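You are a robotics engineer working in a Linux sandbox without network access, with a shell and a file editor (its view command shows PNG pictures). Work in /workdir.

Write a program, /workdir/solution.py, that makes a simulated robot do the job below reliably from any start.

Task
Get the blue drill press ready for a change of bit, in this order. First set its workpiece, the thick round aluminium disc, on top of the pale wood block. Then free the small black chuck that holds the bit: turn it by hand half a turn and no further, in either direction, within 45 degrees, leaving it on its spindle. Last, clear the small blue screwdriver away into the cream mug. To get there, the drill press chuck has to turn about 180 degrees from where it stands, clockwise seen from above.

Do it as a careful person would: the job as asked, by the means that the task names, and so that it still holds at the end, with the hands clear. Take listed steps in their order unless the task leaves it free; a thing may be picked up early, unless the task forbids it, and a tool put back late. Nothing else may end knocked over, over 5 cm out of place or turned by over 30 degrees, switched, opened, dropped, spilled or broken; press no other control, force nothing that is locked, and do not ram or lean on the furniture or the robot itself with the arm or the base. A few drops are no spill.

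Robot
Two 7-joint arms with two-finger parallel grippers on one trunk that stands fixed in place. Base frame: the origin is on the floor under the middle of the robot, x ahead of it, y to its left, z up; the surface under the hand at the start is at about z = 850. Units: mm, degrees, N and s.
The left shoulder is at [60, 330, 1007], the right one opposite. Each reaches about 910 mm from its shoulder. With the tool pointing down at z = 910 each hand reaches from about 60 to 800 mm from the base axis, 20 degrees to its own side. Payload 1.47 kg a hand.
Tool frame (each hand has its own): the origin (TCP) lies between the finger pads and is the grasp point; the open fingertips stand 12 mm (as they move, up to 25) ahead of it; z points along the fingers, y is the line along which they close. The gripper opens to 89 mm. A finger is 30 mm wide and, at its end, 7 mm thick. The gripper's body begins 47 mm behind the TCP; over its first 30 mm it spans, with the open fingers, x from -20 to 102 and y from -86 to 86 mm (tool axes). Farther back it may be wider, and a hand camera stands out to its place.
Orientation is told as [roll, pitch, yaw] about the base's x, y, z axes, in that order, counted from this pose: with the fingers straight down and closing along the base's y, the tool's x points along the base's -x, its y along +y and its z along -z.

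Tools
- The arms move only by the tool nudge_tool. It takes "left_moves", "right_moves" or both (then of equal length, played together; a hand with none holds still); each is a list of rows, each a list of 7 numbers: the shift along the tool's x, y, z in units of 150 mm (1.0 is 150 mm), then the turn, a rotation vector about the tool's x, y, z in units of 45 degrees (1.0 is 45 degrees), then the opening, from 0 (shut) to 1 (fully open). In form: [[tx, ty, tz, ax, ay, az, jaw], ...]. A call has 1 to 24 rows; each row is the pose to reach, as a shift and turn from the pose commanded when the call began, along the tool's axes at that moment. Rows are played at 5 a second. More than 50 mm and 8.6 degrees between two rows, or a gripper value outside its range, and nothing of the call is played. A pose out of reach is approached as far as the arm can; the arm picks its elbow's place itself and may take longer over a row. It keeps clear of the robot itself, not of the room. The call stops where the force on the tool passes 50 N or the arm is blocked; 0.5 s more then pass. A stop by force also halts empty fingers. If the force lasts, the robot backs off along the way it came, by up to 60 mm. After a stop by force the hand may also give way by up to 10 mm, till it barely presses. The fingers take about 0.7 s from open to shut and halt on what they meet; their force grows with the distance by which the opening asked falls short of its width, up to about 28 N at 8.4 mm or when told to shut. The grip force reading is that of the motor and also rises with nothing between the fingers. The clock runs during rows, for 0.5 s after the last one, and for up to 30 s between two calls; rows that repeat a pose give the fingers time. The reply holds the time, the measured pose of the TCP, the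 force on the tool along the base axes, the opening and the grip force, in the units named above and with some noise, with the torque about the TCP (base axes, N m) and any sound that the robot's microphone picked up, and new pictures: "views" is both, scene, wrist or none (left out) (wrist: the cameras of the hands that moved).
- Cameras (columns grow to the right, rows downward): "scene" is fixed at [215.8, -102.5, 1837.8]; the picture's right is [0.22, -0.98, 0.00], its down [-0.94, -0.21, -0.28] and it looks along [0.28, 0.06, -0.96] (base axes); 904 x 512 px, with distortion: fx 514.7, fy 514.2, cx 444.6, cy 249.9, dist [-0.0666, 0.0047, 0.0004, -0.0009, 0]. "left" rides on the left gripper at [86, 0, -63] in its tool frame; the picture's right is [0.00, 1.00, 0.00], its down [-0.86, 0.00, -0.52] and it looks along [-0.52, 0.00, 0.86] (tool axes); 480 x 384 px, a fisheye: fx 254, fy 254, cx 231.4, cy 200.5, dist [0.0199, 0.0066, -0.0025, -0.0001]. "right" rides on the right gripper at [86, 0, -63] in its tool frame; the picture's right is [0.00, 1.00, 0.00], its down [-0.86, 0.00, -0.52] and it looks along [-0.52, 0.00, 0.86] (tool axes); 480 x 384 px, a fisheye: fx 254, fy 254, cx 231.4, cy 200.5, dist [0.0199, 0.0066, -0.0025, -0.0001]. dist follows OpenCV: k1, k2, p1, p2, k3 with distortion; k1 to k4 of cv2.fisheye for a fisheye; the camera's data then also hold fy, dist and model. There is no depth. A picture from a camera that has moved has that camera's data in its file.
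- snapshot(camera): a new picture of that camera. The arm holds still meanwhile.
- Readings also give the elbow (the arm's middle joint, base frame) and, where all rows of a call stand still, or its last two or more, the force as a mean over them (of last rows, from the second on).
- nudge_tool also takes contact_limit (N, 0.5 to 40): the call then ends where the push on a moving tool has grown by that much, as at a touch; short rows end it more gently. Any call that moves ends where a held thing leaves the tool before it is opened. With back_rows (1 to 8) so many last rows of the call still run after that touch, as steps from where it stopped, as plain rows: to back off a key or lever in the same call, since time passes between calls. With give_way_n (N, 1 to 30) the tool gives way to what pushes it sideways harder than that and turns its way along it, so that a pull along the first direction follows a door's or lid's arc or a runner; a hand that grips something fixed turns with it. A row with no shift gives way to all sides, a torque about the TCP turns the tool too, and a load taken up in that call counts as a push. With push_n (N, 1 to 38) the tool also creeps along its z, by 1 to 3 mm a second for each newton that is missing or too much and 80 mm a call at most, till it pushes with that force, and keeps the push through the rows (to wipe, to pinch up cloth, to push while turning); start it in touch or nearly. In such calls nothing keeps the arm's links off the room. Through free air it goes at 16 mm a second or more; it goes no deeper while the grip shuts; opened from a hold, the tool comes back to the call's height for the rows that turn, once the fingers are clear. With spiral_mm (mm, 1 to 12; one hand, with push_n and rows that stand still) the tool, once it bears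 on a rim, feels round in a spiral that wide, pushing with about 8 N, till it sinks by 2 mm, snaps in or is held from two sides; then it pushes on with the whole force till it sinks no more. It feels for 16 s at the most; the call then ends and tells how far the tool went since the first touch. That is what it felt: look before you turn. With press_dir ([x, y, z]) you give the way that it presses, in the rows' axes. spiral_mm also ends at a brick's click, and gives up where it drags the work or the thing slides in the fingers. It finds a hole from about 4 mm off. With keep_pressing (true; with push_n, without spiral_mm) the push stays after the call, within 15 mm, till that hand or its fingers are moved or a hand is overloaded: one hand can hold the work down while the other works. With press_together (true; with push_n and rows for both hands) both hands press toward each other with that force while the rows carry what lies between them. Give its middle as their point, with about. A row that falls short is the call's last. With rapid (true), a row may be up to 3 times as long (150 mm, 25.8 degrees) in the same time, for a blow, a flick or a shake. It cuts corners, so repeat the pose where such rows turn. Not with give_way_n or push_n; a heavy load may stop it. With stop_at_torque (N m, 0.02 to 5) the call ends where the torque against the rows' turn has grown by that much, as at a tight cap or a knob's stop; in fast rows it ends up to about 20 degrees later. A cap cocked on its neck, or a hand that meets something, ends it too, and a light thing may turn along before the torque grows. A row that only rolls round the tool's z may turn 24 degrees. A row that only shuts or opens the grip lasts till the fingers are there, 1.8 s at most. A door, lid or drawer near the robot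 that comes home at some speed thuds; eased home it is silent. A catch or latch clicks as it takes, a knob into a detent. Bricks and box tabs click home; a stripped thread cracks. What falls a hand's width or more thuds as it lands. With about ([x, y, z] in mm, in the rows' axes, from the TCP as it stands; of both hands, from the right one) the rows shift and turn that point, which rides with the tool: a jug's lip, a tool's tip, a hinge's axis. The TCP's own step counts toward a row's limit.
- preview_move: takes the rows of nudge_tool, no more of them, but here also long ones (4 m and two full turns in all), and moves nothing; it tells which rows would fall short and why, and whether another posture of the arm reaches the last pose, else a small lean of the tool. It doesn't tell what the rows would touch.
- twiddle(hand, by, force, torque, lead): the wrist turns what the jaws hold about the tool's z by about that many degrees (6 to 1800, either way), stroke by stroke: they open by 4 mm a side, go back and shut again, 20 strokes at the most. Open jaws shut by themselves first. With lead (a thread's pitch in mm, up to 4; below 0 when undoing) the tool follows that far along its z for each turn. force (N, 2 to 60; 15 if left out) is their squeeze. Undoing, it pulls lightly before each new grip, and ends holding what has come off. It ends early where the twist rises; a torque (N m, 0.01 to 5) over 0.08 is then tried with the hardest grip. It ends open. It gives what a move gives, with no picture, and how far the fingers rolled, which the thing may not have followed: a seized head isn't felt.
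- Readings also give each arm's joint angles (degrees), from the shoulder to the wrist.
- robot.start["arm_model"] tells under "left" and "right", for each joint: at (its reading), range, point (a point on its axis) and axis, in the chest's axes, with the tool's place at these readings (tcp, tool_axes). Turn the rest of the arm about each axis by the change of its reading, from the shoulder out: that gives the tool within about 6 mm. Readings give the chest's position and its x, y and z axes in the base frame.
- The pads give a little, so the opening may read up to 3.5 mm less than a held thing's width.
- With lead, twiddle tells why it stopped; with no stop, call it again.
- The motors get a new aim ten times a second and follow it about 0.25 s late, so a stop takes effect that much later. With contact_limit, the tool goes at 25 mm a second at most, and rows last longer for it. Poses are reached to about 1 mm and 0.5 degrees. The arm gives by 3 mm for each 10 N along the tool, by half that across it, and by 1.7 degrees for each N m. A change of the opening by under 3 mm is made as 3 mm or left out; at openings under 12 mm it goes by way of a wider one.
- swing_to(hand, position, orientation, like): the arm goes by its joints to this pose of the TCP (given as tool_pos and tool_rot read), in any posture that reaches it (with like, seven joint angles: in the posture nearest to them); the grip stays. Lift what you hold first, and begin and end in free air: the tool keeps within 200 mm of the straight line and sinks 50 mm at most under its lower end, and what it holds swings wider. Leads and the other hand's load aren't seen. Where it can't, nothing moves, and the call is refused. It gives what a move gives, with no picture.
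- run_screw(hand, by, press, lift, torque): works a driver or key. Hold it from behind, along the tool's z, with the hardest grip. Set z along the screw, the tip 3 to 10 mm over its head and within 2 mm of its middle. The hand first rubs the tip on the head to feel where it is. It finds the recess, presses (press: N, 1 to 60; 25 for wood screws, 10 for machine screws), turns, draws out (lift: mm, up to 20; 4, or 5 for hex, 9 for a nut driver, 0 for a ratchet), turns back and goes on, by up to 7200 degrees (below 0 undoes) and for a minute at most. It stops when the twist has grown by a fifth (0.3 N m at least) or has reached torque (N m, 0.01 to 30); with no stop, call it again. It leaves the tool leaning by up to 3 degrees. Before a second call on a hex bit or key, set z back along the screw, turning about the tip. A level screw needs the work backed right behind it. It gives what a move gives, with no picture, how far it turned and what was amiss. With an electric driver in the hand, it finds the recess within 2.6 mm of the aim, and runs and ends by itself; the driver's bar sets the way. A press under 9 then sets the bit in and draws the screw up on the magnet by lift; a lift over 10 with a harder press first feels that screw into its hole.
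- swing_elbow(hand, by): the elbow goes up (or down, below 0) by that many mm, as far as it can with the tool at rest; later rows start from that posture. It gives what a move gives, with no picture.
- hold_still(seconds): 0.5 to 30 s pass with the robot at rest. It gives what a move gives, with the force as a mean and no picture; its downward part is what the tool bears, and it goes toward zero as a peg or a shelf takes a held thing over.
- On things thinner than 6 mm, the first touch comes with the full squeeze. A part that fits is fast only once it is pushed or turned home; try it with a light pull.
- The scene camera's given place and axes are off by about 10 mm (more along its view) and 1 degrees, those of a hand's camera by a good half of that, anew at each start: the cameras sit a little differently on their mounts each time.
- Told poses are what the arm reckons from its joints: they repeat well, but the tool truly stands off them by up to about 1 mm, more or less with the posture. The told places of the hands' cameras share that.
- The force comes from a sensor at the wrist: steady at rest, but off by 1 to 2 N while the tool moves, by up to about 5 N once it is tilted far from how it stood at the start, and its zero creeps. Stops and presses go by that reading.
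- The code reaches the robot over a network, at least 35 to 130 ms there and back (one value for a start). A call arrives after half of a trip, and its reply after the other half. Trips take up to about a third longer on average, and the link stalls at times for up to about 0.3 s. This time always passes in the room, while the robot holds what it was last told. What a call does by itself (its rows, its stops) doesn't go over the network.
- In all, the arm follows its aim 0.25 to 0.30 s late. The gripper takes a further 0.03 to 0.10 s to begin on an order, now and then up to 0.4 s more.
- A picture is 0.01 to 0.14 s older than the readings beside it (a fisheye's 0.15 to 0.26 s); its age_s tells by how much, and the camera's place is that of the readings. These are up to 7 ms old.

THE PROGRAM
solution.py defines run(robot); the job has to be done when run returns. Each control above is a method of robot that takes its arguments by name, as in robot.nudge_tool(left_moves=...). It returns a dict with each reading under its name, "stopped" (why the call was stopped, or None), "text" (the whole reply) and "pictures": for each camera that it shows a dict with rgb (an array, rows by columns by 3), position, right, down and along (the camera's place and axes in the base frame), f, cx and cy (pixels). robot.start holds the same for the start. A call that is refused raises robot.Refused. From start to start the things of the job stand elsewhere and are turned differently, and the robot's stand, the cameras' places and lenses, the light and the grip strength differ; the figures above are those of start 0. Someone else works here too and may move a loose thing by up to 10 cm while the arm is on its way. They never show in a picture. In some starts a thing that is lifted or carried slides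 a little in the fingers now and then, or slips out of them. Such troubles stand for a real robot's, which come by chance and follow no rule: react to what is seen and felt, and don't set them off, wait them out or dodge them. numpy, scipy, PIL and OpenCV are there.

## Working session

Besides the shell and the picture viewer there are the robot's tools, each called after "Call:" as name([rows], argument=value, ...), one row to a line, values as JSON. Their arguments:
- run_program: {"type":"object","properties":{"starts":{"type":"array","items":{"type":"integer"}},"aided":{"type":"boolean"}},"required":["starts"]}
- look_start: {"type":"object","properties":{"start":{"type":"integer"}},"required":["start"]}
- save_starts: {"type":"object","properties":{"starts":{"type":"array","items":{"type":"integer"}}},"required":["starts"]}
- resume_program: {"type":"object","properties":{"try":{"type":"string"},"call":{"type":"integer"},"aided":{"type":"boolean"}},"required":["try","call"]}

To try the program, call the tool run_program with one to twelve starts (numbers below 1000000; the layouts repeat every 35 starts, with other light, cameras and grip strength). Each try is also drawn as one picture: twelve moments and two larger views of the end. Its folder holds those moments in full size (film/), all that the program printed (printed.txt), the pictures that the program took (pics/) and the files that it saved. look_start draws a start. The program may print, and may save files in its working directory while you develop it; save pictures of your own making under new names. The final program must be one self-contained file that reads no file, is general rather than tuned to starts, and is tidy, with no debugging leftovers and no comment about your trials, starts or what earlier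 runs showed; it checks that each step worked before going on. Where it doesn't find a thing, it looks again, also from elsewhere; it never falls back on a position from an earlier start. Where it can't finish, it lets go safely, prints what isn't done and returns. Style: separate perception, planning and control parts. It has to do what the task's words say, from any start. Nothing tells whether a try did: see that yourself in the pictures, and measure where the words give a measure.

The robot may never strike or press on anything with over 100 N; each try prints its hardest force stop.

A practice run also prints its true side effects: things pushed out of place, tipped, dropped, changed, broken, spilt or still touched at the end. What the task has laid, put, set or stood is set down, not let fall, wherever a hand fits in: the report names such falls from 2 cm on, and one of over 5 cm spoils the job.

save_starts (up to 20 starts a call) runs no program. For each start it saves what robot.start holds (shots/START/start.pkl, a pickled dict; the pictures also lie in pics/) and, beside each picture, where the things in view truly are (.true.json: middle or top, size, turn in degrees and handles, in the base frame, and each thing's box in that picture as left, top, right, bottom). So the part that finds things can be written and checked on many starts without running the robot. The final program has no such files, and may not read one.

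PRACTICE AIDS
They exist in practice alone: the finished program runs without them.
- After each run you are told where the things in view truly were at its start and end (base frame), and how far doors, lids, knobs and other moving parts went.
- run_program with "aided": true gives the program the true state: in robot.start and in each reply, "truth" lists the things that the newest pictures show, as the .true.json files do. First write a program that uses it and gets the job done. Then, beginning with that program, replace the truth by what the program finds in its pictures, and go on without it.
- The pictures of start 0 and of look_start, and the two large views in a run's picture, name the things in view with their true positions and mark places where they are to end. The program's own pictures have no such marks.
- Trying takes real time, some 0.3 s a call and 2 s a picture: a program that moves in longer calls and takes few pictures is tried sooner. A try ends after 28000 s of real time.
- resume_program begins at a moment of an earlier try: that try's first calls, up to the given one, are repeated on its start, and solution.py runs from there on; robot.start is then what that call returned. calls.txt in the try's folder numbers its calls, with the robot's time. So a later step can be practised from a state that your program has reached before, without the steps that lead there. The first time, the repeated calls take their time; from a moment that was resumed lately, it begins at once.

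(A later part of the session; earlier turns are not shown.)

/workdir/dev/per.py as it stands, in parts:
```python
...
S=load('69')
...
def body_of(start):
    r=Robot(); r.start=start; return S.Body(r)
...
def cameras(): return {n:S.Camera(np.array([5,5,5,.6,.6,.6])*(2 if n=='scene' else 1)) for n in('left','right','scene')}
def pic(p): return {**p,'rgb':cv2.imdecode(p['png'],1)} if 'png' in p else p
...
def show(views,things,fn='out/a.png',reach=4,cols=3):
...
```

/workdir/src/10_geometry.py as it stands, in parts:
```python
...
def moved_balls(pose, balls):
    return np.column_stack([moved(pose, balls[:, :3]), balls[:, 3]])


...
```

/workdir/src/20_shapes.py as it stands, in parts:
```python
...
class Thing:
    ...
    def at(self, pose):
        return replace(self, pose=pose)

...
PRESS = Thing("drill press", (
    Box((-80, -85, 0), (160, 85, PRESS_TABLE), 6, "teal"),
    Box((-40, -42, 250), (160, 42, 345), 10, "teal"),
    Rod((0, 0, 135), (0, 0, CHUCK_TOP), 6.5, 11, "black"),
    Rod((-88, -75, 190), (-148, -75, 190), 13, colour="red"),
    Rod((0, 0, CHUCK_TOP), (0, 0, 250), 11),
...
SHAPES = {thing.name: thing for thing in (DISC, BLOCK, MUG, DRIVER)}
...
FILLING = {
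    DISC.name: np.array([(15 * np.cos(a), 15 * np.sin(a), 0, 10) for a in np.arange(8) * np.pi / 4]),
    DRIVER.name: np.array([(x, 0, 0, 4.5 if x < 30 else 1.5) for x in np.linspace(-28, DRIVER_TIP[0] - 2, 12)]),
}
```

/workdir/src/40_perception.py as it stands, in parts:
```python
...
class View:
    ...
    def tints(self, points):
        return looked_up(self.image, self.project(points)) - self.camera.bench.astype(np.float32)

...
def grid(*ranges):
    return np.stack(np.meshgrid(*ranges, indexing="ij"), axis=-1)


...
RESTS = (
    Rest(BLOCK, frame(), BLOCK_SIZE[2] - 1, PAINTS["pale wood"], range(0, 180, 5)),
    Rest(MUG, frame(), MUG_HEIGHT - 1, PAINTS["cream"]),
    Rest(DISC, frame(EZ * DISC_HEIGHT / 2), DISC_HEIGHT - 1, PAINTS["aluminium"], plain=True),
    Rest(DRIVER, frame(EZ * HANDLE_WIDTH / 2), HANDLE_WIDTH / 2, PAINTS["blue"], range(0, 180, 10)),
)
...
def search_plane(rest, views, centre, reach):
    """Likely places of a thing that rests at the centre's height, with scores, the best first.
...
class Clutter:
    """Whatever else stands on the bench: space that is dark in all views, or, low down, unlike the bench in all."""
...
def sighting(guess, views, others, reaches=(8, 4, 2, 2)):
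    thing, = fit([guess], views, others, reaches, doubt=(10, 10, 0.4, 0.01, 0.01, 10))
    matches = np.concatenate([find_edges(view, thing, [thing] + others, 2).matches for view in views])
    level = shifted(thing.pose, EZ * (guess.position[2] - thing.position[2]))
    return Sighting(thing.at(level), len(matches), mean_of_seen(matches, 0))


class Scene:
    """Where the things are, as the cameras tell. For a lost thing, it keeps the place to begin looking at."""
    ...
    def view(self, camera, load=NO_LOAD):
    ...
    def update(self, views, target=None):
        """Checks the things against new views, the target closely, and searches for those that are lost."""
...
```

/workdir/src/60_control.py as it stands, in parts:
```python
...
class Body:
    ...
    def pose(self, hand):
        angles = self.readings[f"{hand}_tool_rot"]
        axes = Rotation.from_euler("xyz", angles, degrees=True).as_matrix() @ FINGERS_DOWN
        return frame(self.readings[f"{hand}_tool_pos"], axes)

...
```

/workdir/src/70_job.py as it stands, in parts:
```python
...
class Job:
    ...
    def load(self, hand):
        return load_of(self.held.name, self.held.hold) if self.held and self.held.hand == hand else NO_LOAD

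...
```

Call:
run_program(starts=[32,33,34])

```text
start 32: the program ran to its end; ended at 246 s after 164 calls; force stops 0; side effects: none; picture: runs/013_start32/film.png
truly, at the start (base frame, mm): aluminium paperweight middle [790.0, -130.0, 897.0], turned 90.0 degrees; wood block middle [491.0, -180.0, 871.0], turned -174.0 degrees; drill press chuck middle [790.0, -130.0, 1002.0], turned to 0.0 degrees (shut 0.0, open 360.0); trimmer screwdriver middle [495.0, 83.0, 856.0], turned -172.0 degrees; mug middle [628.0, 194.0, 897.0], turned 79.0 degrees; drill press power switch middle [739.0, -130.0, 1142.0], turned to -24.0 degrees (shut -24.0, open 24.0); drill press feed handle middle [752.0, -159.0, 1060.0], slid to -0.0 (shut 0.0, open 52.0); pliers middle [507.0, 232.0, 858.0], turned 95.0 degrees
truly, at the end (base frame, mm): aluminium paperweight middle [491.0, -181.0, 905.0], turned 50.0 degrees; wood block middle [491.0, -180.0, 871.0], turned -174.0 degrees; drill press chuck middle [790.0, -130.0, 1002.0], turned to 180.6 degrees (shut 0.0, open 360.0); trimmer screwdriver middle [626.0, 177.0, 907.0], turned -127.0 degrees; mug middle [628.0, 194.0, 897.0], turned 79.0 degrees
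truly, parts that move: drill press chuck turns from 0 (shut) to 360 (open) degrees: 0 at the start, 0 to 180.6 on the way, 180.6 at the end; drill press power switch turns from -24 (shut) to 24 (open) degrees: -24 at the start, -24 to -24 on the way, -24 at the end; drill press feed handle slides from 0 (shut) to 52 (open) mm: -0 at the start, -0 to -0 on the way, -0 at the end; hot air stand heat knob turns from 65 (shut) to 205 (open) degrees: 65 at the start, 65 to 65 on the way, 65 at the end; hot air stand power switch turns from -24 (shut) to 24 (open) degrees: -24 at the start, -24 to -24 on the way, -24 at the end
Done.
calls 164 cpu 29 turned 180

start 33: the program ran to its end; ended at 250 s after 164 calls; force stops 0; side effects: none; picture: runs/013_start33/film.png
truly, at the start (base frame, mm): aluminium paperweight middle [690.0, -130.0, 897.0], turned 90.0 degrees; wood block middle [463.0, -303.0, 871.0], turned 86.0 degrees; drill press chuck middle [690.0, -130.0, 1002.0], turned to 0.0 degrees (shut 0.0, open 360.0); trimmer screwdriver middle [391.0, -46.0, 856.0], turned 98.0 degrees; mug middle [563.0, 264.0, 897.0], turned -91.0 degrees; drill press power switch middle [639.0, -130.0, 1142.0], turned to -24.0 degrees (shut -24.0, open 24.0); pliers middle [407.0, 232.0, 858.0], turned 95.0 degrees; drill press feed handle middle [652.0, -159.0, 1060.0], slid to -0.0 (shut 0.0, open 52.0); jack adapter middle [579.0, 95.0, 854.0], turned 127.0 degrees; wire offcut middle [451.0, 331.0, 852.0], turned -105.0 degrees
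truly, at the end (base frame, mm): aluminium paperweight middle [465.0, -302.0, 905.0], turned 49.0 degrees; wood block middle [463.0, -303.0, 871.0], turned 86.0 degrees; drill press chuck middle [690.0, -130.0, 1002.0], turned to 185.7 degrees (shut 0.0, open 360.0); trimmer screwdriver middle [564.0, 286.0, 907.0], turned -151.0 degrees; mug middle [563.0, 264.0, 897.0], turned -91.0 degrees; duster middle [401.0, 703.0, 851.0], its own corners [[470.0, 628.0, 851.0], [464.0, 776.0, 852.0], [336.0, 775.0, 851.0], [343.0, 627.0, 851.0]], 100% lying open
truly, parts that move: drill press chuck turns from 0 (shut) to 360 (open) degrees: 0 at the start, 0 to 185.7 on the way, 185.7 at the end; drill press power switch turns from -24 (shut) to 24 (open) degrees: -24 at the start, -24 to -24 on the way, -24 at the end; drill press feed handle slides from 0 (shut) to 52 (open) mm: -0 at the start, -0 to -0 on the way, -0 at the end; hot air stand heat knob turns from 65 (shut) to 205 (open) degrees: 65 at the start, 65 to 65 on the way, 65 at the end; soldering station heat knob turns from 65 (shut) to 205 (open) degrees: 65 at the start, 65 to 65 on the way, 65 at the end; hot air stand power switch turns from -24 (shut) to 24 (open) degrees: -24 at the start, -24 to -24 on the way, -24 at the end; top pedestal drawer slides from 0 (shut) to 455 (open) mm: 0 at the start, 0 to 0 on the way, 0 at the end
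Done.
calls 164 cpu 28 turned 180

start 34: the program ran to its end; ended at 251 s after 172 calls; force stops 0; side effects: none; picture: runs/013_start34/film.png
truly, at the start (base frame, mm): aluminium paperweight middle [890.0, -30.0, 897.0], turned 90.0 degrees; wood block middle [585.0, -144.0, 871.0], turned 52.0 degrees; drill press chuck middle [890.0, -30.0, 1002.0], turned to 0.0 degrees (shut 0.0, open 360.0); trimmer screwdriver middle [605.0, 166.0, 856.0], turned -105.0 degrees; mug middle [817.0, 102.0, 897.0], turned -166.0 degrees
truly, at the end (base frame, mm): aluminium paperweight middle [586.0, -144.0, 905.0], turned 49.0 degrees; wood block middle [585.0, -144.0, 871.0], turned 52.0 degrees; drill press chuck middle [890.0, -30.0, 1002.0], turned to 181.2 degrees (shut 0.0, open 360.0); trimmer screwdriver middle [835.0, 107.0, 906.0], turned -162.0 degrees; mug middle [817.0, 102.0, 897.0], turned -166.0 degrees
truly, parts that move: drill press chuck turns from 0 (shut) to 360 (open) degrees: 0 at the start, 0 to 181.2 on the way, 181.2 at the end; drill press power switch turns from -24 (shut) to 24 (open) degrees: -24 at the start, -24 to -24 on the way, -24 at the end; drill press feed handle slides from 0 (shut) to 52 (open) mm: -0 at the start, -0 to -0 on the way, -0 at the end; hot air stand heat knob turns from 65 (shut) to 205 (open) degrees: 65 at the start, 65 to 65 on the way, 65 at the end; hot air stand power switch turns from -24 (shut) to 24 (open) degrees: -24 at the start, -24 to -24 on the way, -24 at the end; top pedestal drawer slides from 0 (shut) to 455 (open) mm: 0 at the start, 0 to 0 on the way, 0 at the end
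Done.
calls 172 cpu 27 turned 171
```

Call:
run_program(starts=[35,36,37,38,39,40,41,42,43,44,45,46])

```text
start 35: the program ran to its end; ended at 239 s after 161 calls; force stops 0; side effects: none; picture: runs/014_start35/film.png
truly, at the start (base frame, mm): aluminium paperweight middle [690.0, -130.0, 897.0], turned 90.0 degrees; wood block middle [406.0, -131.0, 871.0], turned 162.0 degrees; drill press chuck middle [690.0, -130.0, 1002.0], turned to 0.0 degrees (shut 0.0, open 360.0); trimmer screwdriver middle [547.0, -237.0, 856.0], turned -29.0 degrees; mug middle [544.0, 200.0, 897.0], turned 97.0 degrees; drill press power switch middle [638.0, -130.0, 1142.0], turned to -24.0 degrees (shut -24.0, open 24.0); pliers middle [408.0, 232.0, 858.0], turned 95.0 degrees; drill press feed handle middle [652.0, -160.0, 1060.0], slid to -0.0 (shut 0.0, open 52.0); jack adapter middle [579.0, 95.0, 854.0], turned 127.0 degrees; wire offcut middle [451.0, 330.0, 852.0], turned -105.0 degrees; brass tip cleaner middle [530.0, 390.0, 870.0], turned 90.0 degrees
truly, at the end (base frame, mm): aluminium paperweight middle [406.0, -132.0, 905.0], turned 40.0 degrees; wood block middle [406.0, -131.0, 871.0], turned 162.0 degrees; drill press chuck middle [690.0, -130.0, 1002.0], turned to 190.2 degrees (shut 0.0, open 360.0); trimmer screwdriver middle [544.0, 185.0, 906.0], turned -125.0 degrees; mug middle [544.0, 200.0, 897.0], turned 97.0 degrees; duster middle [402.0, 703.0, 851.0], its own corners [[470.0, 628.0, 851.0], [464.0, 776.0, 852.0], [337.0, 775.0, 851.0], [343.0, 627.0, 851.0]], 100% lying open
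truly, parts that move: drill press chuck turns from 0 (shut) to 360 (open) degrees: 0 at the start, 0 to 190.2 on the way, 190.2 at the end; drill press power switch turns from -24 (shut) to 24 (open) degrees: -24 at the start, -24 to -24 on the way, -24 at the end; drill press feed handle slides from 0 (shut) to 52 (open) mm: -0 at the start, -0 to -0 on the way, -0 at the end; hot air stand heat knob turns from 65 (shut) to 205 (open) degrees: 65 at the start, 65 to 65 on the way, 65 at the end; hot air stand power switch turns from -24 (shut) to 24 (open) degrees: -24 at the start, -24 to -24 on the way, -24 at the end; soldering station heat knob turns from 65 (shut) to 205 (open) degrees: 65 at the start, 65 to 65 on the way, 65 at the end
Done.
calls 161 cpu 28 turned 180

start 36: the program ran to its end; ended at 390 s after 249 calls; force stops 0; side effects: none; picture: runs/014_start36/film.png
truly, at the start (base frame, mm): aluminium paperweight middle [790.0, -130.0, 897.0], turned 90.0 degrees; wood block middle [627.0, -260.0, 871.0], turned 53.0 degrees; drill press chuck middle [790.0, -130.0, 1002.0], turned to 0.0 degrees (shut 0.0, open 360.0); trimmer screwdriver middle [662.0, -9.0, 856.0], turned 23.0 degrees; mug middle [617.0, 261.0, 897.0], turned -12.0 degrees; drill press power switch middle [739.0, -130.0, 1142.0], turned to -24.0 degrees (shut -24.0, open 24.0); drill press feed handle middle [752.0, -159.0, 1060.0], slid to -0.0 (shut 0.0, open 52.0); pliers middle [507.0, 232.0, 858.0], turned 95.0 degrees
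truly, at the end (base frame, mm): aluminium paperweight middle [628.0, -260.0, 905.0], turned 67.0 degrees; wood block middle [627.0, -260.0, 871.0], turned 53.0 degrees; drill press chuck middle [790.0, -130.0, 1002.0], turned to 180.5 degrees (shut 0.0, open 360.0); trimmer screwdriver middle [598.0, 261.0, 906.0], turned 121.0 degrees; mug middle [617.0, 261.0, 897.0], turned -12.0 degrees
truly, parts that move: drill press chuck turns from 0 (shut) to 360 (open) degrees: 0 at the start, 0 to 180.5 on the way, 180.5 at the end; drill press power switch turns from -24 (shut) to 24 (open) degrees: -24 at the start, -24 to -24 on the way, -24 at the end; drill press feed handle slides from 0 (shut) to 52 (open) mm: -0 at the start, -0 to -0 on the way, -0 at the end; hot air stand heat knob turns from 65 (shut) to 205 (open) degrees: 65 at the start, 65 to 65 on the way, 65 at the end; hot air stand power switch turns from -24 (shut) to 24 (open) degrees: -24 at the start, -24 to -24 on the way, -24 at the end; soldering station heat knob turns from 65 (shut) to 205 (open) degrees: 65 at the start, 65 to 65 on the way, 65 at the end
survey: no mug is seen
survey: no mug is seen
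Done.
calls 249 cpu 50 turned 180

start 37: the program ran to its end; ended at 264 s after 169 calls; force stops 0; side effects: none; picture: runs/014_start37/film.png
truly, at the start (base frame, mm): aluminium paperweight middle [640.0, 20.0, 897.0], turned 90.0 degrees; wood block middle [435.0, -195.0, 871.0], turned 162.0 degrees; drill press chuck middle [640.0, 20.0, 1002.0], turned to 0.0 degrees (shut 0.0, open 360.0); trimmer screwdriver middle [356.0, -43.0, 856.0], turned 23.0 degrees; mug middle [494.0, 406.0, 897.0], turned 11.0 degrees; drill press power switch middle [588.0, 20.0, 1142.0], turned to -24.0 degrees (shut -24.0, open 24.0); drill press feed handle middle [602.0, -10.0, 1060.0], slid to -0.0 (shut 0.0, open 52.0); pliers middle [358.0, 382.0, 858.0], turned 95.0 degrees; jack adapter middle [529.0, 245.0, 854.0], turned 127.0 degrees
truly, at the end (base frame, mm): aluminium paperweight middle [435.0, -196.0, 905.0], turned 50.0 degrees; wood block middle [435.0, -195.0, 871.0], turned 162.0 degrees; drill press chuck middle [640.0, 20.0, 1002.0], turned to 170.1 degrees (shut 0.0, open 360.0); trimmer screwdriver middle [480.0, 405.0, 907.0], turned 140.0 degrees; mug middle [494.0, 406.0, 897.0], turned 11.0 degrees; wire offcut middle [401.0, 480.0, 852.0], turned -105.0 degrees; brass tip cleaner middle [480.0, 540.0, 870.0], turned 90.0 degrees; pliers middle [358.0, 382.0, 858.0], turned 95.0 degrees; soldering iron middle [574.0, 630.0, 895.0], turned 0.0 degrees; soldering iron cord middle [489.0, 699.0, 858.0]
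truly, parts that move: drill press chuck turns from 0 (shut) to 360 (open) degrees: 0 at the start, -9.7 to 170.1 on the way, 170.1 at the end; drill press power switch turns from -24 (shut) to 24 (open) degrees: -24 at the start, -24 to -24 on the way, -24 at the end; drill press feed handle slides from 0 (shut) to 52 (open) mm: -0 at the start, -0 to -0 on the way, -0 at the end; hot air stand heat knob turns from 65 (shut) to 205 (open) degrees: 65 at the start, 65 to 65 on the way, 65 at the end; hot air stand power switch turns from -24 (shut) to 24 (open) degrees: -24 at the start, -24 to -24 on the way, -24 at the end; soldering station heat knob turns from 65 (shut) to 205 (open) degrees: 65 at the start, 65 to 65 on the way, 65 at the end
Done.
calls 169 cpu 32 turned 180

start 38: the program ran to its end; ended at 226 s after 157 calls; force stops 0; side effects: none; picture: runs/014_start38/film.png
truly, at the start (base frame, mm): aluminium paperweight middle [640.0, -130.0, 897.0], turned 90.0 degrees; wood block middle [444.0, -334.0, 871.0], turned 120.0 degrees; drill press chuck middle [640.0, -130.0, 1002.0], turned to 0.0 degrees (shut 0.0, open 360.0); trimmer screwdriver middle [481.0, -146.0, 856.0], turned -145.0 degrees; mug middle [506.0, 262.0, 897.0], turned 155.0 degrees; drill press power switch middle [589.0, -130.0, 1142.0], turned to -24.0 degrees (shut -24.0, open 24.0); drill press feed handle middle [602.0, -159.0, 1060.0], slid to -0.0 (shut 0.0, open 52.0); pliers middle [357.0, 232.0, 858.0], turned 95.0 degrees; jack adapter middle [529.0, 95.0, 854.0], turned 127.0 degrees
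truly, at the end (base frame, mm): aluminium paperweight middle [446.0, -336.0, 905.0], turned 50.0 degrees; wood block middle [444.0, -334.0, 871.0], turned 120.0 degrees; drill press chuck middle [640.0, -130.0, 1002.0], turned to 189.9 degrees (shut 0.0, open 360.0); trimmer screwdriver middle [523.0, 256.0, 907.0], turned -165.0 degrees; mug middle [506.0, 262.0, 897.0], turned 155.0 degrees; duster middle [351.0, 703.0, 851.0], its own corners [[420.0, 628.0, 851.0], [414.0, 776.0, 852.0], [286.0, 775.0, 851.0], [293.0, 627.0, 851.0]], 100% lying open; soldering iron cord middle [489.0, 549.0, 858.0]; board holder middle [500.0, 710.0, 877.0], turned -90.0 degrees
truly, parts that move: drill press chuck turns from 0 (shut) to 360 (open) degrees: 0 at the start, 0 to 190 on the way, 189.9 at the end; drill press power switch turns from -24 (shut) to 24 (open) degrees: -24 at the start, -24 to -24 on the way, -24 at the end; drill press feed handle slides from 0 (shut) to 52 (open) mm: -0 at the start, -0 to -0 on the way, -0 at the end; hot air stand heat knob turns from 65 (shut) to 205 (open) degrees: 65 at the start, 65 to 65 on the way, 65 at the end; soldering station heat knob turns from 65 (shut) to 205 (open) degrees: 65 at the start, 65 to 65 on the way, 65 at the end; hot air stand power switch turns from -24 (shut) to 24 (open) degrees: -24 at the start, -24 to -24 on the way, -24 at the end; soldering station power switch turns from -24 (shut) to 24 (open) degrees: -24 at the start, -24 to -24 on the way, -24 at the end
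Done.
calls 157 cpu 26 turned 180

start 39: the program ran to its end; ended at 276 s after 185 calls; force stops 0; side effects: none; picture: runs/014_start39/film.png
truly, at the start (base frame, mm): aluminium paperweight middle [790.0, -130.0, 897.0], turned 90.0 degrees; wood block middle [551.0, -290.0, 871.0], turned 83.0 degrees; drill press chuck middle [790.0, -130.0, 1002.0], turned to 0.0 degrees (shut 0.0, open 360.0); trimmer screwdriver middle [718.0, 10.0, 856.0], turned -174.0 degrees; mug middle [652.0, 246.0, 897.0], turned 95.0 degrees; drill press power switch middle [739.0, -130.0, 1142.0], turned to -24.0 degrees (shut -24.0, open 24.0); pliers middle [507.0, 232.0, 858.0], turned 95.0 degrees; drill press feed handle middle [752.0, -159.0, 1060.0], slid to -0.0 (shut 0.0, open 52.0)
truly, at the end (base frame, mm): aluminium paperweight middle [553.0, -290.0, 905.0], turned 50.0 degrees; wood block middle [551.0, -290.0, 871.0], turned 83.0 degrees; drill press chuck middle [790.0, -130.0, 1002.0], turned to 180.7 degrees (shut 0.0, open 360.0); trimmer screwdriver middle [655.0, 232.0, 907.0], turned -168.0 degrees; mug middle [653.0, 246.0, 897.0], turned 96.0 degrees
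truly, parts that move: drill press chuck turns from 0 (shut) to 360 (open) degrees: 0 at the start, 0 to 180.7 on the way, 180.7 at the end; drill press power switch turns from -24 (shut) to 24 (open) degrees: -24 at the start, -24 to -24 on the way, -24 at the end; drill press feed handle slides from 0 (shut) to 52 (open) mm: -0 at the start, -0 to -0 on the way, -0 at the end; hot air stand power switch turns from -24 (shut) to 24 (open) degrees: -24 at the start, -24 to -24 on the way, -24 at the end; hot air stand heat knob turns from 65 (shut) to 205 (open) degrees: 65 at the start, 65 to 65 on the way, 65 at the end
Done.
calls 185 cpu 43 turned 180

start 40: the program ran to its end; ended at 291 s after 195 calls; force stops 0; side effects: none; picture: runs/014_start40/film.png
truly, at the start (base frame, mm): aluminium paperweight middle [790.0, -130.0, 897.0], turned 90.0 degrees; wood block middle [680.0, -276.0, 873.0], turned -159.0 degrees; drill press chuck middle [790.0, -130.0, 1002.0], turned to 0.0 degrees (shut 0.0, open 360.0); trimmer screwdriver middle [600.0, -154.0, 856.0], turned 145.0 degrees; mug middle [604.0, 227.0, 897.0], turned -95.0 degrees; pliers middle [507.0, 232.0, 858.0], turned 95.0 degrees; drill press power switch middle [739.0, -130.0, 1142.0], turned to -24.0 degrees (shut -24.0, open 24.0); drill press feed handle middle [752.0, -159.0, 1060.0], slid to -0.0 (shut 0.0, open 52.0)
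truly, at the end (base frame, mm): aluminium paperweight middle [682.0, -276.0, 906.0], turned 97.0 degrees; wood block middle [680.0, -276.0, 873.0], turned -159.0 degrees; drill press chuck middle [790.0, -130.0, 1002.0], turned to 165.2 degrees (shut 0.0, open 360.0); trimmer screwdriver middle [607.0, 245.0, 906.0], turned -165.0 degrees; mug middle [604.0, 227.0, 897.0], turned -95.0 degrees
truly, parts that move: drill press chuck turns from 0 (shut) to 360 (open) degrees: 0 at the start, -14.6 to 165.2 on the way, 165.2 at the end; drill press power switch turns from -24 (shut) to 24 (open) degrees: -24 at the start, -24 to -24 on the way, -24 at the end; drill press feed handle slides from 0 (shut) to 52 (open) mm: -0 at the start, -0 to -0 on the way, -0 at the end; hot air stand heat knob turns from 65 (shut) to 205 (open) degrees: 65 at the start, 65 to 65 on the way, 65 at the end; hot air stand power switch turns from -24 (shut) to 24 (open) degrees: -24 at the start, -24 to -24 on the way, -24 at the end; soldering station heat knob turns from 65 (shut) to 205 (open) degrees: 65 at the start, 65 to 65 on the way, 65 at the end
Done.
calls 195 cpu 31 turned 180

start 41: the program ran to its end; ended at 239 s after 159 calls; force stops 0; side effects: none; picture: runs/014_start41/film.png
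truly, at the start (base frame, mm): aluminium paperweight middle [640.0, -180.0, 897.0], turned 90.0 degrees; wood block middle [428.0, -196.0, 871.0], turned 113.0 degrees; drill press chuck middle [640.0, -180.0, 1002.0], turned to 0.0 degrees (shut 0.0, open 360.0); trimmer screwdriver middle [430.0, -35.0, 856.0], turned 80.0 degrees; mug middle [469.0, 139.0, 897.0], turned -91.0 degrees; drill press power switch middle [589.0, -180.0, 1142.0], turned to -24.0 degrees (shut -24.0, open 24.0); pliers middle [357.0, 182.0, 858.0], turned 95.0 degrees; drill press feed handle middle [602.0, -209.0, 1060.0], slid to -0.0 (shut 0.0, open 52.0); jack adapter middle [529.0, 45.0, 854.0], turned 127.0 degrees; brass tip cleaner middle [480.0, 340.0, 870.0], turned 90.0 degrees; hot air stand heat knob middle [709.0, 100.0, 902.0], turned to 65.0 degrees (shut 65.0, open 205.0); hot air stand power switch middle [706.0, 185.0, 897.0], turned to -24.0 degrees (shut -24.0, open 24.0); solder reel middle [590.0, 340.0, 865.0], turned -49.0 degrees; hot air stand middle [700.0, 140.0, 985.0], turned -90.0 degrees; wire offcut middle [651.0, 270.0, 852.0], turned -134.0 degrees; soldering iron middle [573.0, 430.0, 895.0], turned 0.0 degrees
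truly, at the end (base frame, mm): aluminium paperweight middle [429.0, -198.0, 905.0], turned 59.0 degrees; wood block middle [428.0, -196.0, 871.0], turned 113.0 degrees; drill press chuck middle [640.0, -180.0, 1002.0], turned to 189.8 degrees (shut 0.0, open 360.0); trimmer screwdriver middle [471.0, 161.0, 907.0], turned -172.0 degrees; mug middle [469.0, 139.0, 897.0], turned -91.0 degrees; duster middle [351.0, 653.0, 851.0], its own corners [[420.0, 578.0, 851.0], [414.0, 726.0, 852.0], [286.0, 725.0, 851.0], [293.0, 577.0, 851.0]], 100% lying open; board holder middle [500.0, 660.0, 877.0], turned -90.0 degrees; soldering iron cord middle [489.0, 499.0, 858.0]
truly, parts that move: drill press chuck turns from 0 (shut) to 360 (open) degrees: 0 at the start, 0 to 189.8 on the way, 189.8 at the end; drill press power switch turns from -24 (shut) to 24 (open) degrees: -24 at the start, -24 to -24 on the way, -24 at the end; drill press feed handle slides from 0 (shut) to 52 (open) mm: -0 at the start, -0 to -0 on the way, -0 at the end; hot air stand heat knob turns from 65 (shut) to 205 (open) degrees: 65 at the start, 65 to 65 on the way, 65 at the end; hot air stand power switch turns from -24 (shut) to 24 (open) degrees: -24 at the start, -24 to -24 on the way, -24 at the end; soldering station heat knob turns from 65 (shut) to 205 (open) degrees: 65 at the start, 65 to 65 on the way, 65 at the end
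Done.
calls 159 cpu 28 turned 180

start 42: the program ran to its end; ended at 235 s after 160 calls; force stops 0; side effects: none; picture: runs/014_start42/film.png
truly, at the start (base frame, mm): aluminium paperweight middle [640.0, -180.0, 897.0], turned 90.0 degrees; wood block middle [350.0, -337.0, 871.0], turned -175.0 degrees; drill press chuck middle [640.0, -180.0, 1002.0], turned to 0.0 degrees (shut 0.0, open 360.0); trimmer screwdriver middle [458.0, 16.0, 856.0], turned 116.0 degrees; mug middle [485.0, 151.0, 897.0], turned 162.0 degrees; drill press power switch middle [589.0, -180.0, 1142.0], turned to -24.0 degrees (shut -24.0, open 24.0); drill press feed handle middle [602.0, -209.0, 1060.0], slid to -0.0 (shut 0.0, open 52.0); pliers middle [357.0, 182.0, 858.0], turned 95.0 degrees; jack adapter middle [529.0, 45.0, 854.0], turned 127.0 degrees; brass tip cleaner middle [480.0, 340.0, 870.0], turned 90.0 degrees; hot air stand heat knob middle [709.0, 100.0, 902.0], turned to 65.0 degrees (shut 65.0, open 205.0)
truly, at the end (base frame, mm): aluminium paperweight middle [350.0, -338.0, 905.0], turned 15.0 degrees; wood block middle [350.0, -337.0, 871.0], turned -175.0 degrees; drill press chuck middle [640.0, -180.0, 1002.0], turned to 190.0 degrees (shut 0.0, open 360.0); trimmer screwdriver middle [503.0, 149.0, 907.0], turned -175.0 degrees; mug middle [485.0, 151.0, 897.0], turned 162.0 degrees; duster middle [351.0, 653.0, 851.0], its own corners [[420.0, 578.0, 851.0], [414.0, 726.0, 852.0], [286.0, 725.0, 851.0], [293.0, 577.0, 851.0]], 100% lying open; board holder middle [500.0, 660.0, 877.0], turned -90.0 degrees; soldering iron cord middle [489.0, 499.0, 858.0]
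truly, parts that move: drill press chuck turns from 0 (shut) to 360 (open) degrees: 0 at the start, 0 to 190 on the way, 190 at the end; drill press power switch turns from -24 (shut) to 24 (open) degrees: -24 at the start, -24 to -24 on the way, -24 at the end; drill press feed handle slides from 0 (shut) to 52 (open) mm: -0 at the start, -0 to -0 on the way, -0 at the end; hot air stand heat knob turns from 65 (shut) to 205 (open) degrees: 65 at the start, 65 to 65 on the way, 65 at the end; hot air stand power switch turns from -24 (shut) to 24 (open) degrees: -24 at the start, -24 to -24 on the way, -24 at the end; soldering station heat knob turns from 65 (shut) to 205 (open) degrees: 65 at the start, 65 to 65 on the way, 65 at the end
Done.
calls 160 cpu 28 turned 180

start 43: the program ran to its end; ended at 246 s after 162 calls; force stops 0; side effects: none; picture: runs/014_start43/film.png
truly, at the start (base frame, mm): aluminium paperweight middle [740.0, -80.0, 897.0], turned 90.0 degrees; wood block middle [589.0, -291.0, 871.0], turned -19.0 degrees; drill press chuck middle [740.0, -80.0, 1002.0], turned to 0.0 degrees (shut 0.0, open 360.0); trimmer screwdriver middle [428.0, -73.0, 856.0], turned -63.0 degrees; mug middle [603.0, 252.0, 897.0], turned 90.0 degrees; drill press power switch middle [688.0, -80.0, 1142.0], turned to -24.0 degrees (shut -24.0, open 24.0); drill press feed handle middle [702.0, -109.0, 1060.0], slid to -0.0 (shut 0.0, open 52.0)
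truly, at the end (base frame, mm): aluminium paperweight middle [589.0, -290.0, 905.0], turned 70.0 degrees; wood block middle [589.0, -291.0, 871.0], turned -19.0 degrees; drill press chuck middle [740.0, -80.0, 1002.0], turned to 180.2 degrees (shut 0.0, open 360.0); trimmer screwdriver middle [604.0, 235.0, 906.0], turned -163.0 degrees; mug middle [603.0, 252.0, 897.0], turned 90.0 degrees; duster middle [451.0, 753.0, 851.0], its own corners [[520.0, 678.0, 851.0], [514.0, 826.0, 852.0], [386.0, 825.0, 851.0], [393.0, 677.0, 851.0]], 100% lying open
truly, parts that move: drill press chuck turns from 0 (shut) to 360 (open) degrees: 0 at the start, 0 to 180.2 on the way, 180.2 at the end; drill press power switch turns from -24 (shut) to 24 (open) degrees: -24 at the start, -24 to -24 on the way, -24 at the end; drill press feed handle slides from 0 (shut) to 52 (open) mm: -0 at the start, -0 to -0 on the way, -0 at the end; hot air stand heat knob turns from 65 (shut) to 205 (open) degrees: 65 at the start, 65 to 65 on the way, 65 at the end; hot air stand power switch turns from -24 (shut) to 24 (open) degrees: -24 at the start, -24 to -24 on the way, -24 at the end
Done.
calls 162 cpu 27 turned 180

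start 44: the program ran to its end; ended at 259 s after 164 calls; force stops 0; side effects: none; picture: runs/014_start44/film.png
truly, at the start (base frame, mm): aluminium paperweight middle [640.0, -80.0, 897.0], turned 90.0 degrees; wood block middle [341.0, -187.0, 871.0], turned -144.0 degrees; drill press chuck middle [640.0, -80.0, 1002.0], turned to 0.0 degrees (shut 0.0, open 360.0); trimmer screwdriver middle [298.0, 46.0, 856.0], turned -107.0 degrees; mug middle [479.0, 308.0, 897.0], turned 15.0 degrees; drill press power switch middle [588.0, -80.0, 1142.0], turned to -24.0 degrees (shut -24.0, open 24.0); drill press feed handle middle [602.0, -109.0, 1060.0], slid to -0.0 (shut 0.0, open 52.0); pliers middle [357.0, 282.0, 858.0], turned 95.0 degrees; jack adapter middle [529.0, 145.0, 854.0], turned 127.0 degrees
truly, at the end (base frame, mm): aluminium paperweight middle [341.0, -187.0, 905.0], turned 36.0 degrees; wood block middle [341.0, -187.0, 871.0], turned -144.0 degrees; drill press chuck middle [640.0, -80.0, 1002.0], turned to 190.0 degrees (shut 0.0, open 360.0); trimmer screwdriver middle [466.0, 303.0, 907.0], turned -111.0 degrees; mug middle [479.0, 308.0, 897.0], turned 15.0 degrees; duster middle [351.0, 753.0, 851.0], its own corners [[420.0, 678.0, 851.0], [414.0, 826.0, 852.0], [286.0, 825.0, 851.0], [293.0, 677.0, 851.0]], 100% lying open; soldering iron cord middle [489.0, 599.0, 858.0]; soldering iron middle [573.0, 530.0, 895.0], turned 0.0 degrees; wire offcut middle [401.0, 381.0, 852.0], turned -105.0 degrees
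truly, parts that move: drill press chuck turns from 0 (shut) to 360 (open) degrees: 0 at the start, 0 to 190 on the way, 190 at the end; drill press power switch turns from -24 (shut) to 24 (open) degrees: -24 at the start, -24 to -24 on the way, -24 at the end; drill press feed handle slides from 0 (shut) to 52 (open) mm: -0 at the start, -0 to -0 on the way, -0 at the end; hot air stand heat knob turns from 65 (shut) to 205 (open) degrees: 65 at the start, 65 to 65 on the way, 65 at the end; hot air stand power switch turns from -24 (shut) to 24 (open) degrees: -24 at the start, -24 to -24 on the way, -24 at the end; soldering station heat knob turns from 65 (shut) to 205 (open) degrees: 65 at the start, 65 to 65 on the way, 65 at the end
Done.
calls 164 cpu 31 turned 180

start 45: the program ran to its end; ended at 241 s after 164 calls; force stops 0; side effects: none; picture: runs/014_start45/film.png
truly, at the start (base frame, mm): aluminium paperweight middle [690.0, -30.0, 897.0], turned 90.0 degrees; wood block middle [565.0, -206.0, 871.0], turned 128.0 degrees; drill press chuck middle [690.0, -30.0, 1002.0], turned to 0.0 degrees (shut 0.0, open 360.0); trimmer screwdriver middle [503.0, 29.0, 856.0], turned 55.0 degrees; mug middle [561.0, 312.0, 897.0], turned 167.0 degrees; drill press power switch middle [638.0, -30.0, 1142.0], turned to -24.0 degrees (shut -24.0, open 24.0); drill press feed handle middle [652.0, -60.0, 1060.0], slid to -0.0 (shut 0.0, open 52.0); pliers middle [408.0, 332.0, 858.0], turned 95.0 degrees; jack adapter middle [579.0, 195.0, 854.0], turned 127.0 degrees; wire offcut middle [451.0, 430.0, 852.0], turned -105.0 degrees
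truly, at the end (base frame, mm): aluminium paperweight middle [566.0, -206.0, 905.0], turned 90.0 degrees; wood block middle [565.0, -206.0, 871.0], turned 128.0 degrees; drill press chuck middle [690.0, -30.0, 1002.0], turned to 175.0 degrees (shut 0.0, open 360.0); trimmer screwdriver middle [584.0, 308.0, 908.0], turned 110.0 degrees; mug middle [561.0, 312.0, 897.0], turned 167.0 degrees; duster middle [402.0, 803.0, 851.0], its own corners [[470.0, 728.0, 851.0], [464.0, 876.0, 852.0], [337.0, 875.0, 851.0], [343.0, 727.0, 851.0]], 100% lying open
truly, parts that move: drill press chuck turns from 0 (shut) to 360 (open) degrees: 0 at the start, -4.9 to 175 on the way, 175 at the end; drill press power switch turns from -24 (shut) to 24 (open) degrees: -24 at the start, -24 to -24 on the way, -24 at the end; drill press feed handle slides from 0 (shut) to 52 (open) mm: -0 at the start, -0 to -0 on the way, -0 at the end; hot air stand heat knob turns from 65 (shut) to 205 (open) degrees: 65 at the start, 65 to 65 on the way, 65 at the end; hot air stand power switch turns from -24 (shut) to 24 (open) degrees: -24 at the start, -24 to -24 on the way, -24 at the end
Done.
calls 164 cpu 29 turned 180

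start 46: the program ran to its end; ended at 235 s after 161 calls; force stops 0; side effects: none; picture: runs/014_start46/film.png
truly, at the start (base frame, mm): aluminium paperweight middle [690.0, -80.0, 897.0], turned 90.0 degrees; wood block middle [449.0, -117.0, 871.0], turned -72.0 degrees; drill press chuck middle [690.0, -80.0, 1002.0], turned to 0.0 degrees (shut 0.0, open 360.0); trimmer screwdriver middle [591.0, 49.0, 856.0], turned -16.0 degrees; mug middle [568.0, 299.0, 897.0], turned -65.0 degrees; drill press power switch middle [638.0, -80.0, 1142.0], turned to -24.0 degrees (shut -24.0, open 24.0); drill press feed handle middle [652.0, -110.0, 1060.0], slid to -0.0 (shut 0.0, open 52.0); pliers middle [408.0, 282.0, 858.0], turned 95.0 degrees; jack adapter middle [579.0, 145.0, 854.0], turned 127.0 degrees
truly, at the end (base frame, mm): aluminium paperweight middle [450.0, -117.0, 905.0], turned 80.0 degrees; wood block middle [449.0, -117.0, 871.0], turned -72.0 degrees; drill press chuck middle [690.0, -80.0, 1002.0], turned to 184.7 degrees (shut 0.0, open 360.0); trimmer screwdriver middle [561.0, 317.0, 907.0], turned -150.0 degrees; mug middle [568.0, 299.0, 897.0], turned -65.0 degrees; duster middle [402.0, 753.0, 851.0], its own corners [[470.0, 678.0, 851.0], [464.0, 826.0, 852.0], [337.0, 825.0, 851.0], [343.0, 677.0, 851.0]], 100% lying open
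truly, parts that move: drill press chuck turns from 0 (shut) to 360 (open) degrees: 0 at the start, 0 to 184.8 on the way, 184.7 at the end; drill press power switch turns from -24 (shut) to 24 (open) degrees: -24 at the start, -24 to -24 on the way, -24 at the end; drill press feed handle slides from 0 (shut) to 52 (open) mm: -0 at the start, -0 to -0 on the way, -0 at the end; hot air stand heat knob turns from 65 (shut) to 205 (open) degrees: 65 at the start, 65 to 65 on the way, 65 at the end; hot air stand power switch turns from -24 (shut) to 24 (open) degrees: -24 at the start, -24 to -24 on the way, -24 at the end
Done.
calls 161 cpu 27 turned 180
```

```bash
cd /workdir && export OMP_NUM_THREADS=1 && grep -c -E "slipped|moved" runs/01[0-2]*/printed.txt | grep -v ":0" | tr '\n' ' '; cat > dev/rp.py <<'E'
from per import *
def scene_of(L):
    b=body_of(L['start']); sc=S.Scene(b); b.fresh_pictures={}
    for k,(m,be) in L['cameras'].items(): sc.cameras[k].mount,sc.cameras[k].bench=m,be
    sc.press=S.PRESS.at(L['log'][-1]['press'])
    if L['clutter']: sc.clutter=S.Clutter.__new__(S.Clutter); sc.clutter.corner,sc.clutter.gaps=L['clutter'][0],L['clutter'][1].astype(float)
    return b,sc
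def view_at(L,b,sc,i):
    l=L['log'][i-1]; b.readings.update(l['r']); (c,p),=l['pics'].items(); b.fresh_pictures={c:pic(p)}; b.at_rest=True; h=l['held']
    return sc.view(c,S.moved_balls(b.pose(h[0])@h[2],S.FILLING[h[1]]) if h else S.NO_LOAD)
def update_views(L,b,sc,u):
    I=[i+1 for i,l in enumerate(L['log'][:u['i']]) if l['pics']][-u['n']:]
    V=[view_at(L,b,sc,i) for i in I]; sc.things={k:S.SHAPES[k].at(p) for k,p in u['before'].items()}; sc.lost={k:None for k in u['lost'][0]}
    return V
def log(r): return pickle.load(open('runs/'+r+'/log.pkl','rb'))
E
cat > dev/t10.py <<'E'
from rp import *
L=log('014_start36'); b,sc=scene_of(L)
for u in L['up'][:3]:
    V=update_views(L,b,sc,u); T={k:S.SHAPES[k].at(p) for k,p in L['up'][2]['after'].items()}
    m=T['mug']; r=S.RESTS[1]
    print([(round(float(s),2),t.position-m.position) for s,t in S.search_plane(r,V,m.position,(100,100))[:1]],S.sighting(m,V,[sc.press]).match,[[round(float(s),2) for s,t in S.search_plane(r,[v],m.position,(30,30))[:1]] for v in V])
    print([np.nanmedian(v.tints(m.position+S.grid(range(-25,26,5),range(-25,26,5),[94])).reshape(-1,3),axis=0).round(2).tolist() for v in V])
    if u is L['up'][0]: show(V[1:],[m])
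E
python3 dev/t10.py
```

```text
runs/010_start1/printed.txt:3 runs/010_start2/printed.txt:1 runs/010_start3/printed.txt:1 runs/010_start4/printed.txt:1 runs/010_start5/printed.txt:1 runs/010_start6/printed.txt:1 runs/010_start7/printed.txt:2 runs/010_start8/printed.txt:3 runs/011_start10/printed.txt:2 runs/011_start13/printed.txt:1 runs/011_start9/printed.txt:2 runs/012_start21/printed.txt:1 runs/012_start23/printed.txt:1 runs/012_start25/printed.txt:3 runs/012_start27/printed.txt:2 [(0.46, array([2., 2., 0.]))] 0.8566138512629927 [[], [], [], [], [], [], []]
[[-0.10000000149011612, -0.07999999821186066, 0.05999999865889549], [-0.23000000417232513, -0.03999999910593033, -0.009999999776482582], [0.5400000214576721, -0.17000000178813934, 0.2199999988079071], [0.5199999809265137, -0.1599999964237213, 0.2199999988079071], [0.5699999928474426, -0.15000000596046448, 0.20999999344348907], [0.18000000715255737, -0.11999999731779099, 0.11999999731779099], [-0.49000000953674316, -0.03999999910593033, -0.029999999329447746]]
[(0.5, array([2., 0., 0.]))] 0.8662781737166453 [[], [], [], [], [], [], []]
[[nan, nan, nan], [nan, nan, nan], [0.1899999976158142, -0.10000000149011612, 0.11999999731779099], [0.14000000059604645, -0.12999999523162842, 0.14000000059604645], [0.3499999940395355, -0.14000000059604645, 0.1599999964237213], [-0.07000000029802322, -0.07000000029802322, 0.019999999552965164], [-0.49000000953674316, -0.03999999910593033, -0.029999999329447746]]
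[(0.52, array([0., 0., 0.]))] 0.9156239586418838 [[], [], [], [], [], [], []]
[[0.18000000715255737, -0.10999999940395355, 0.14000000059604645], [-0.15000000596046448, -0.05999999865889549, 0.029999999329447746], [nan, nan, nan], [0.14000000059604645, -0.14000000059604645, 0.18000000715255737], [nan, nan, nan], [0.30000001192092896, -0.14000000059604645, 0.17000000178813934], [-0.49000000953674316, -0.03999999910593033, -0.029999999329447746]]/workdir/dev/t10.py:7: RuntimeWarning: All-NaN slice encountered
  print([np.nanmedian(v.tints(m.position+S.grid(range(-25,26,5),range(-25,26,5),[94])).reshape(-1,3),axis=0).round(2).tolist() for v in V])
```

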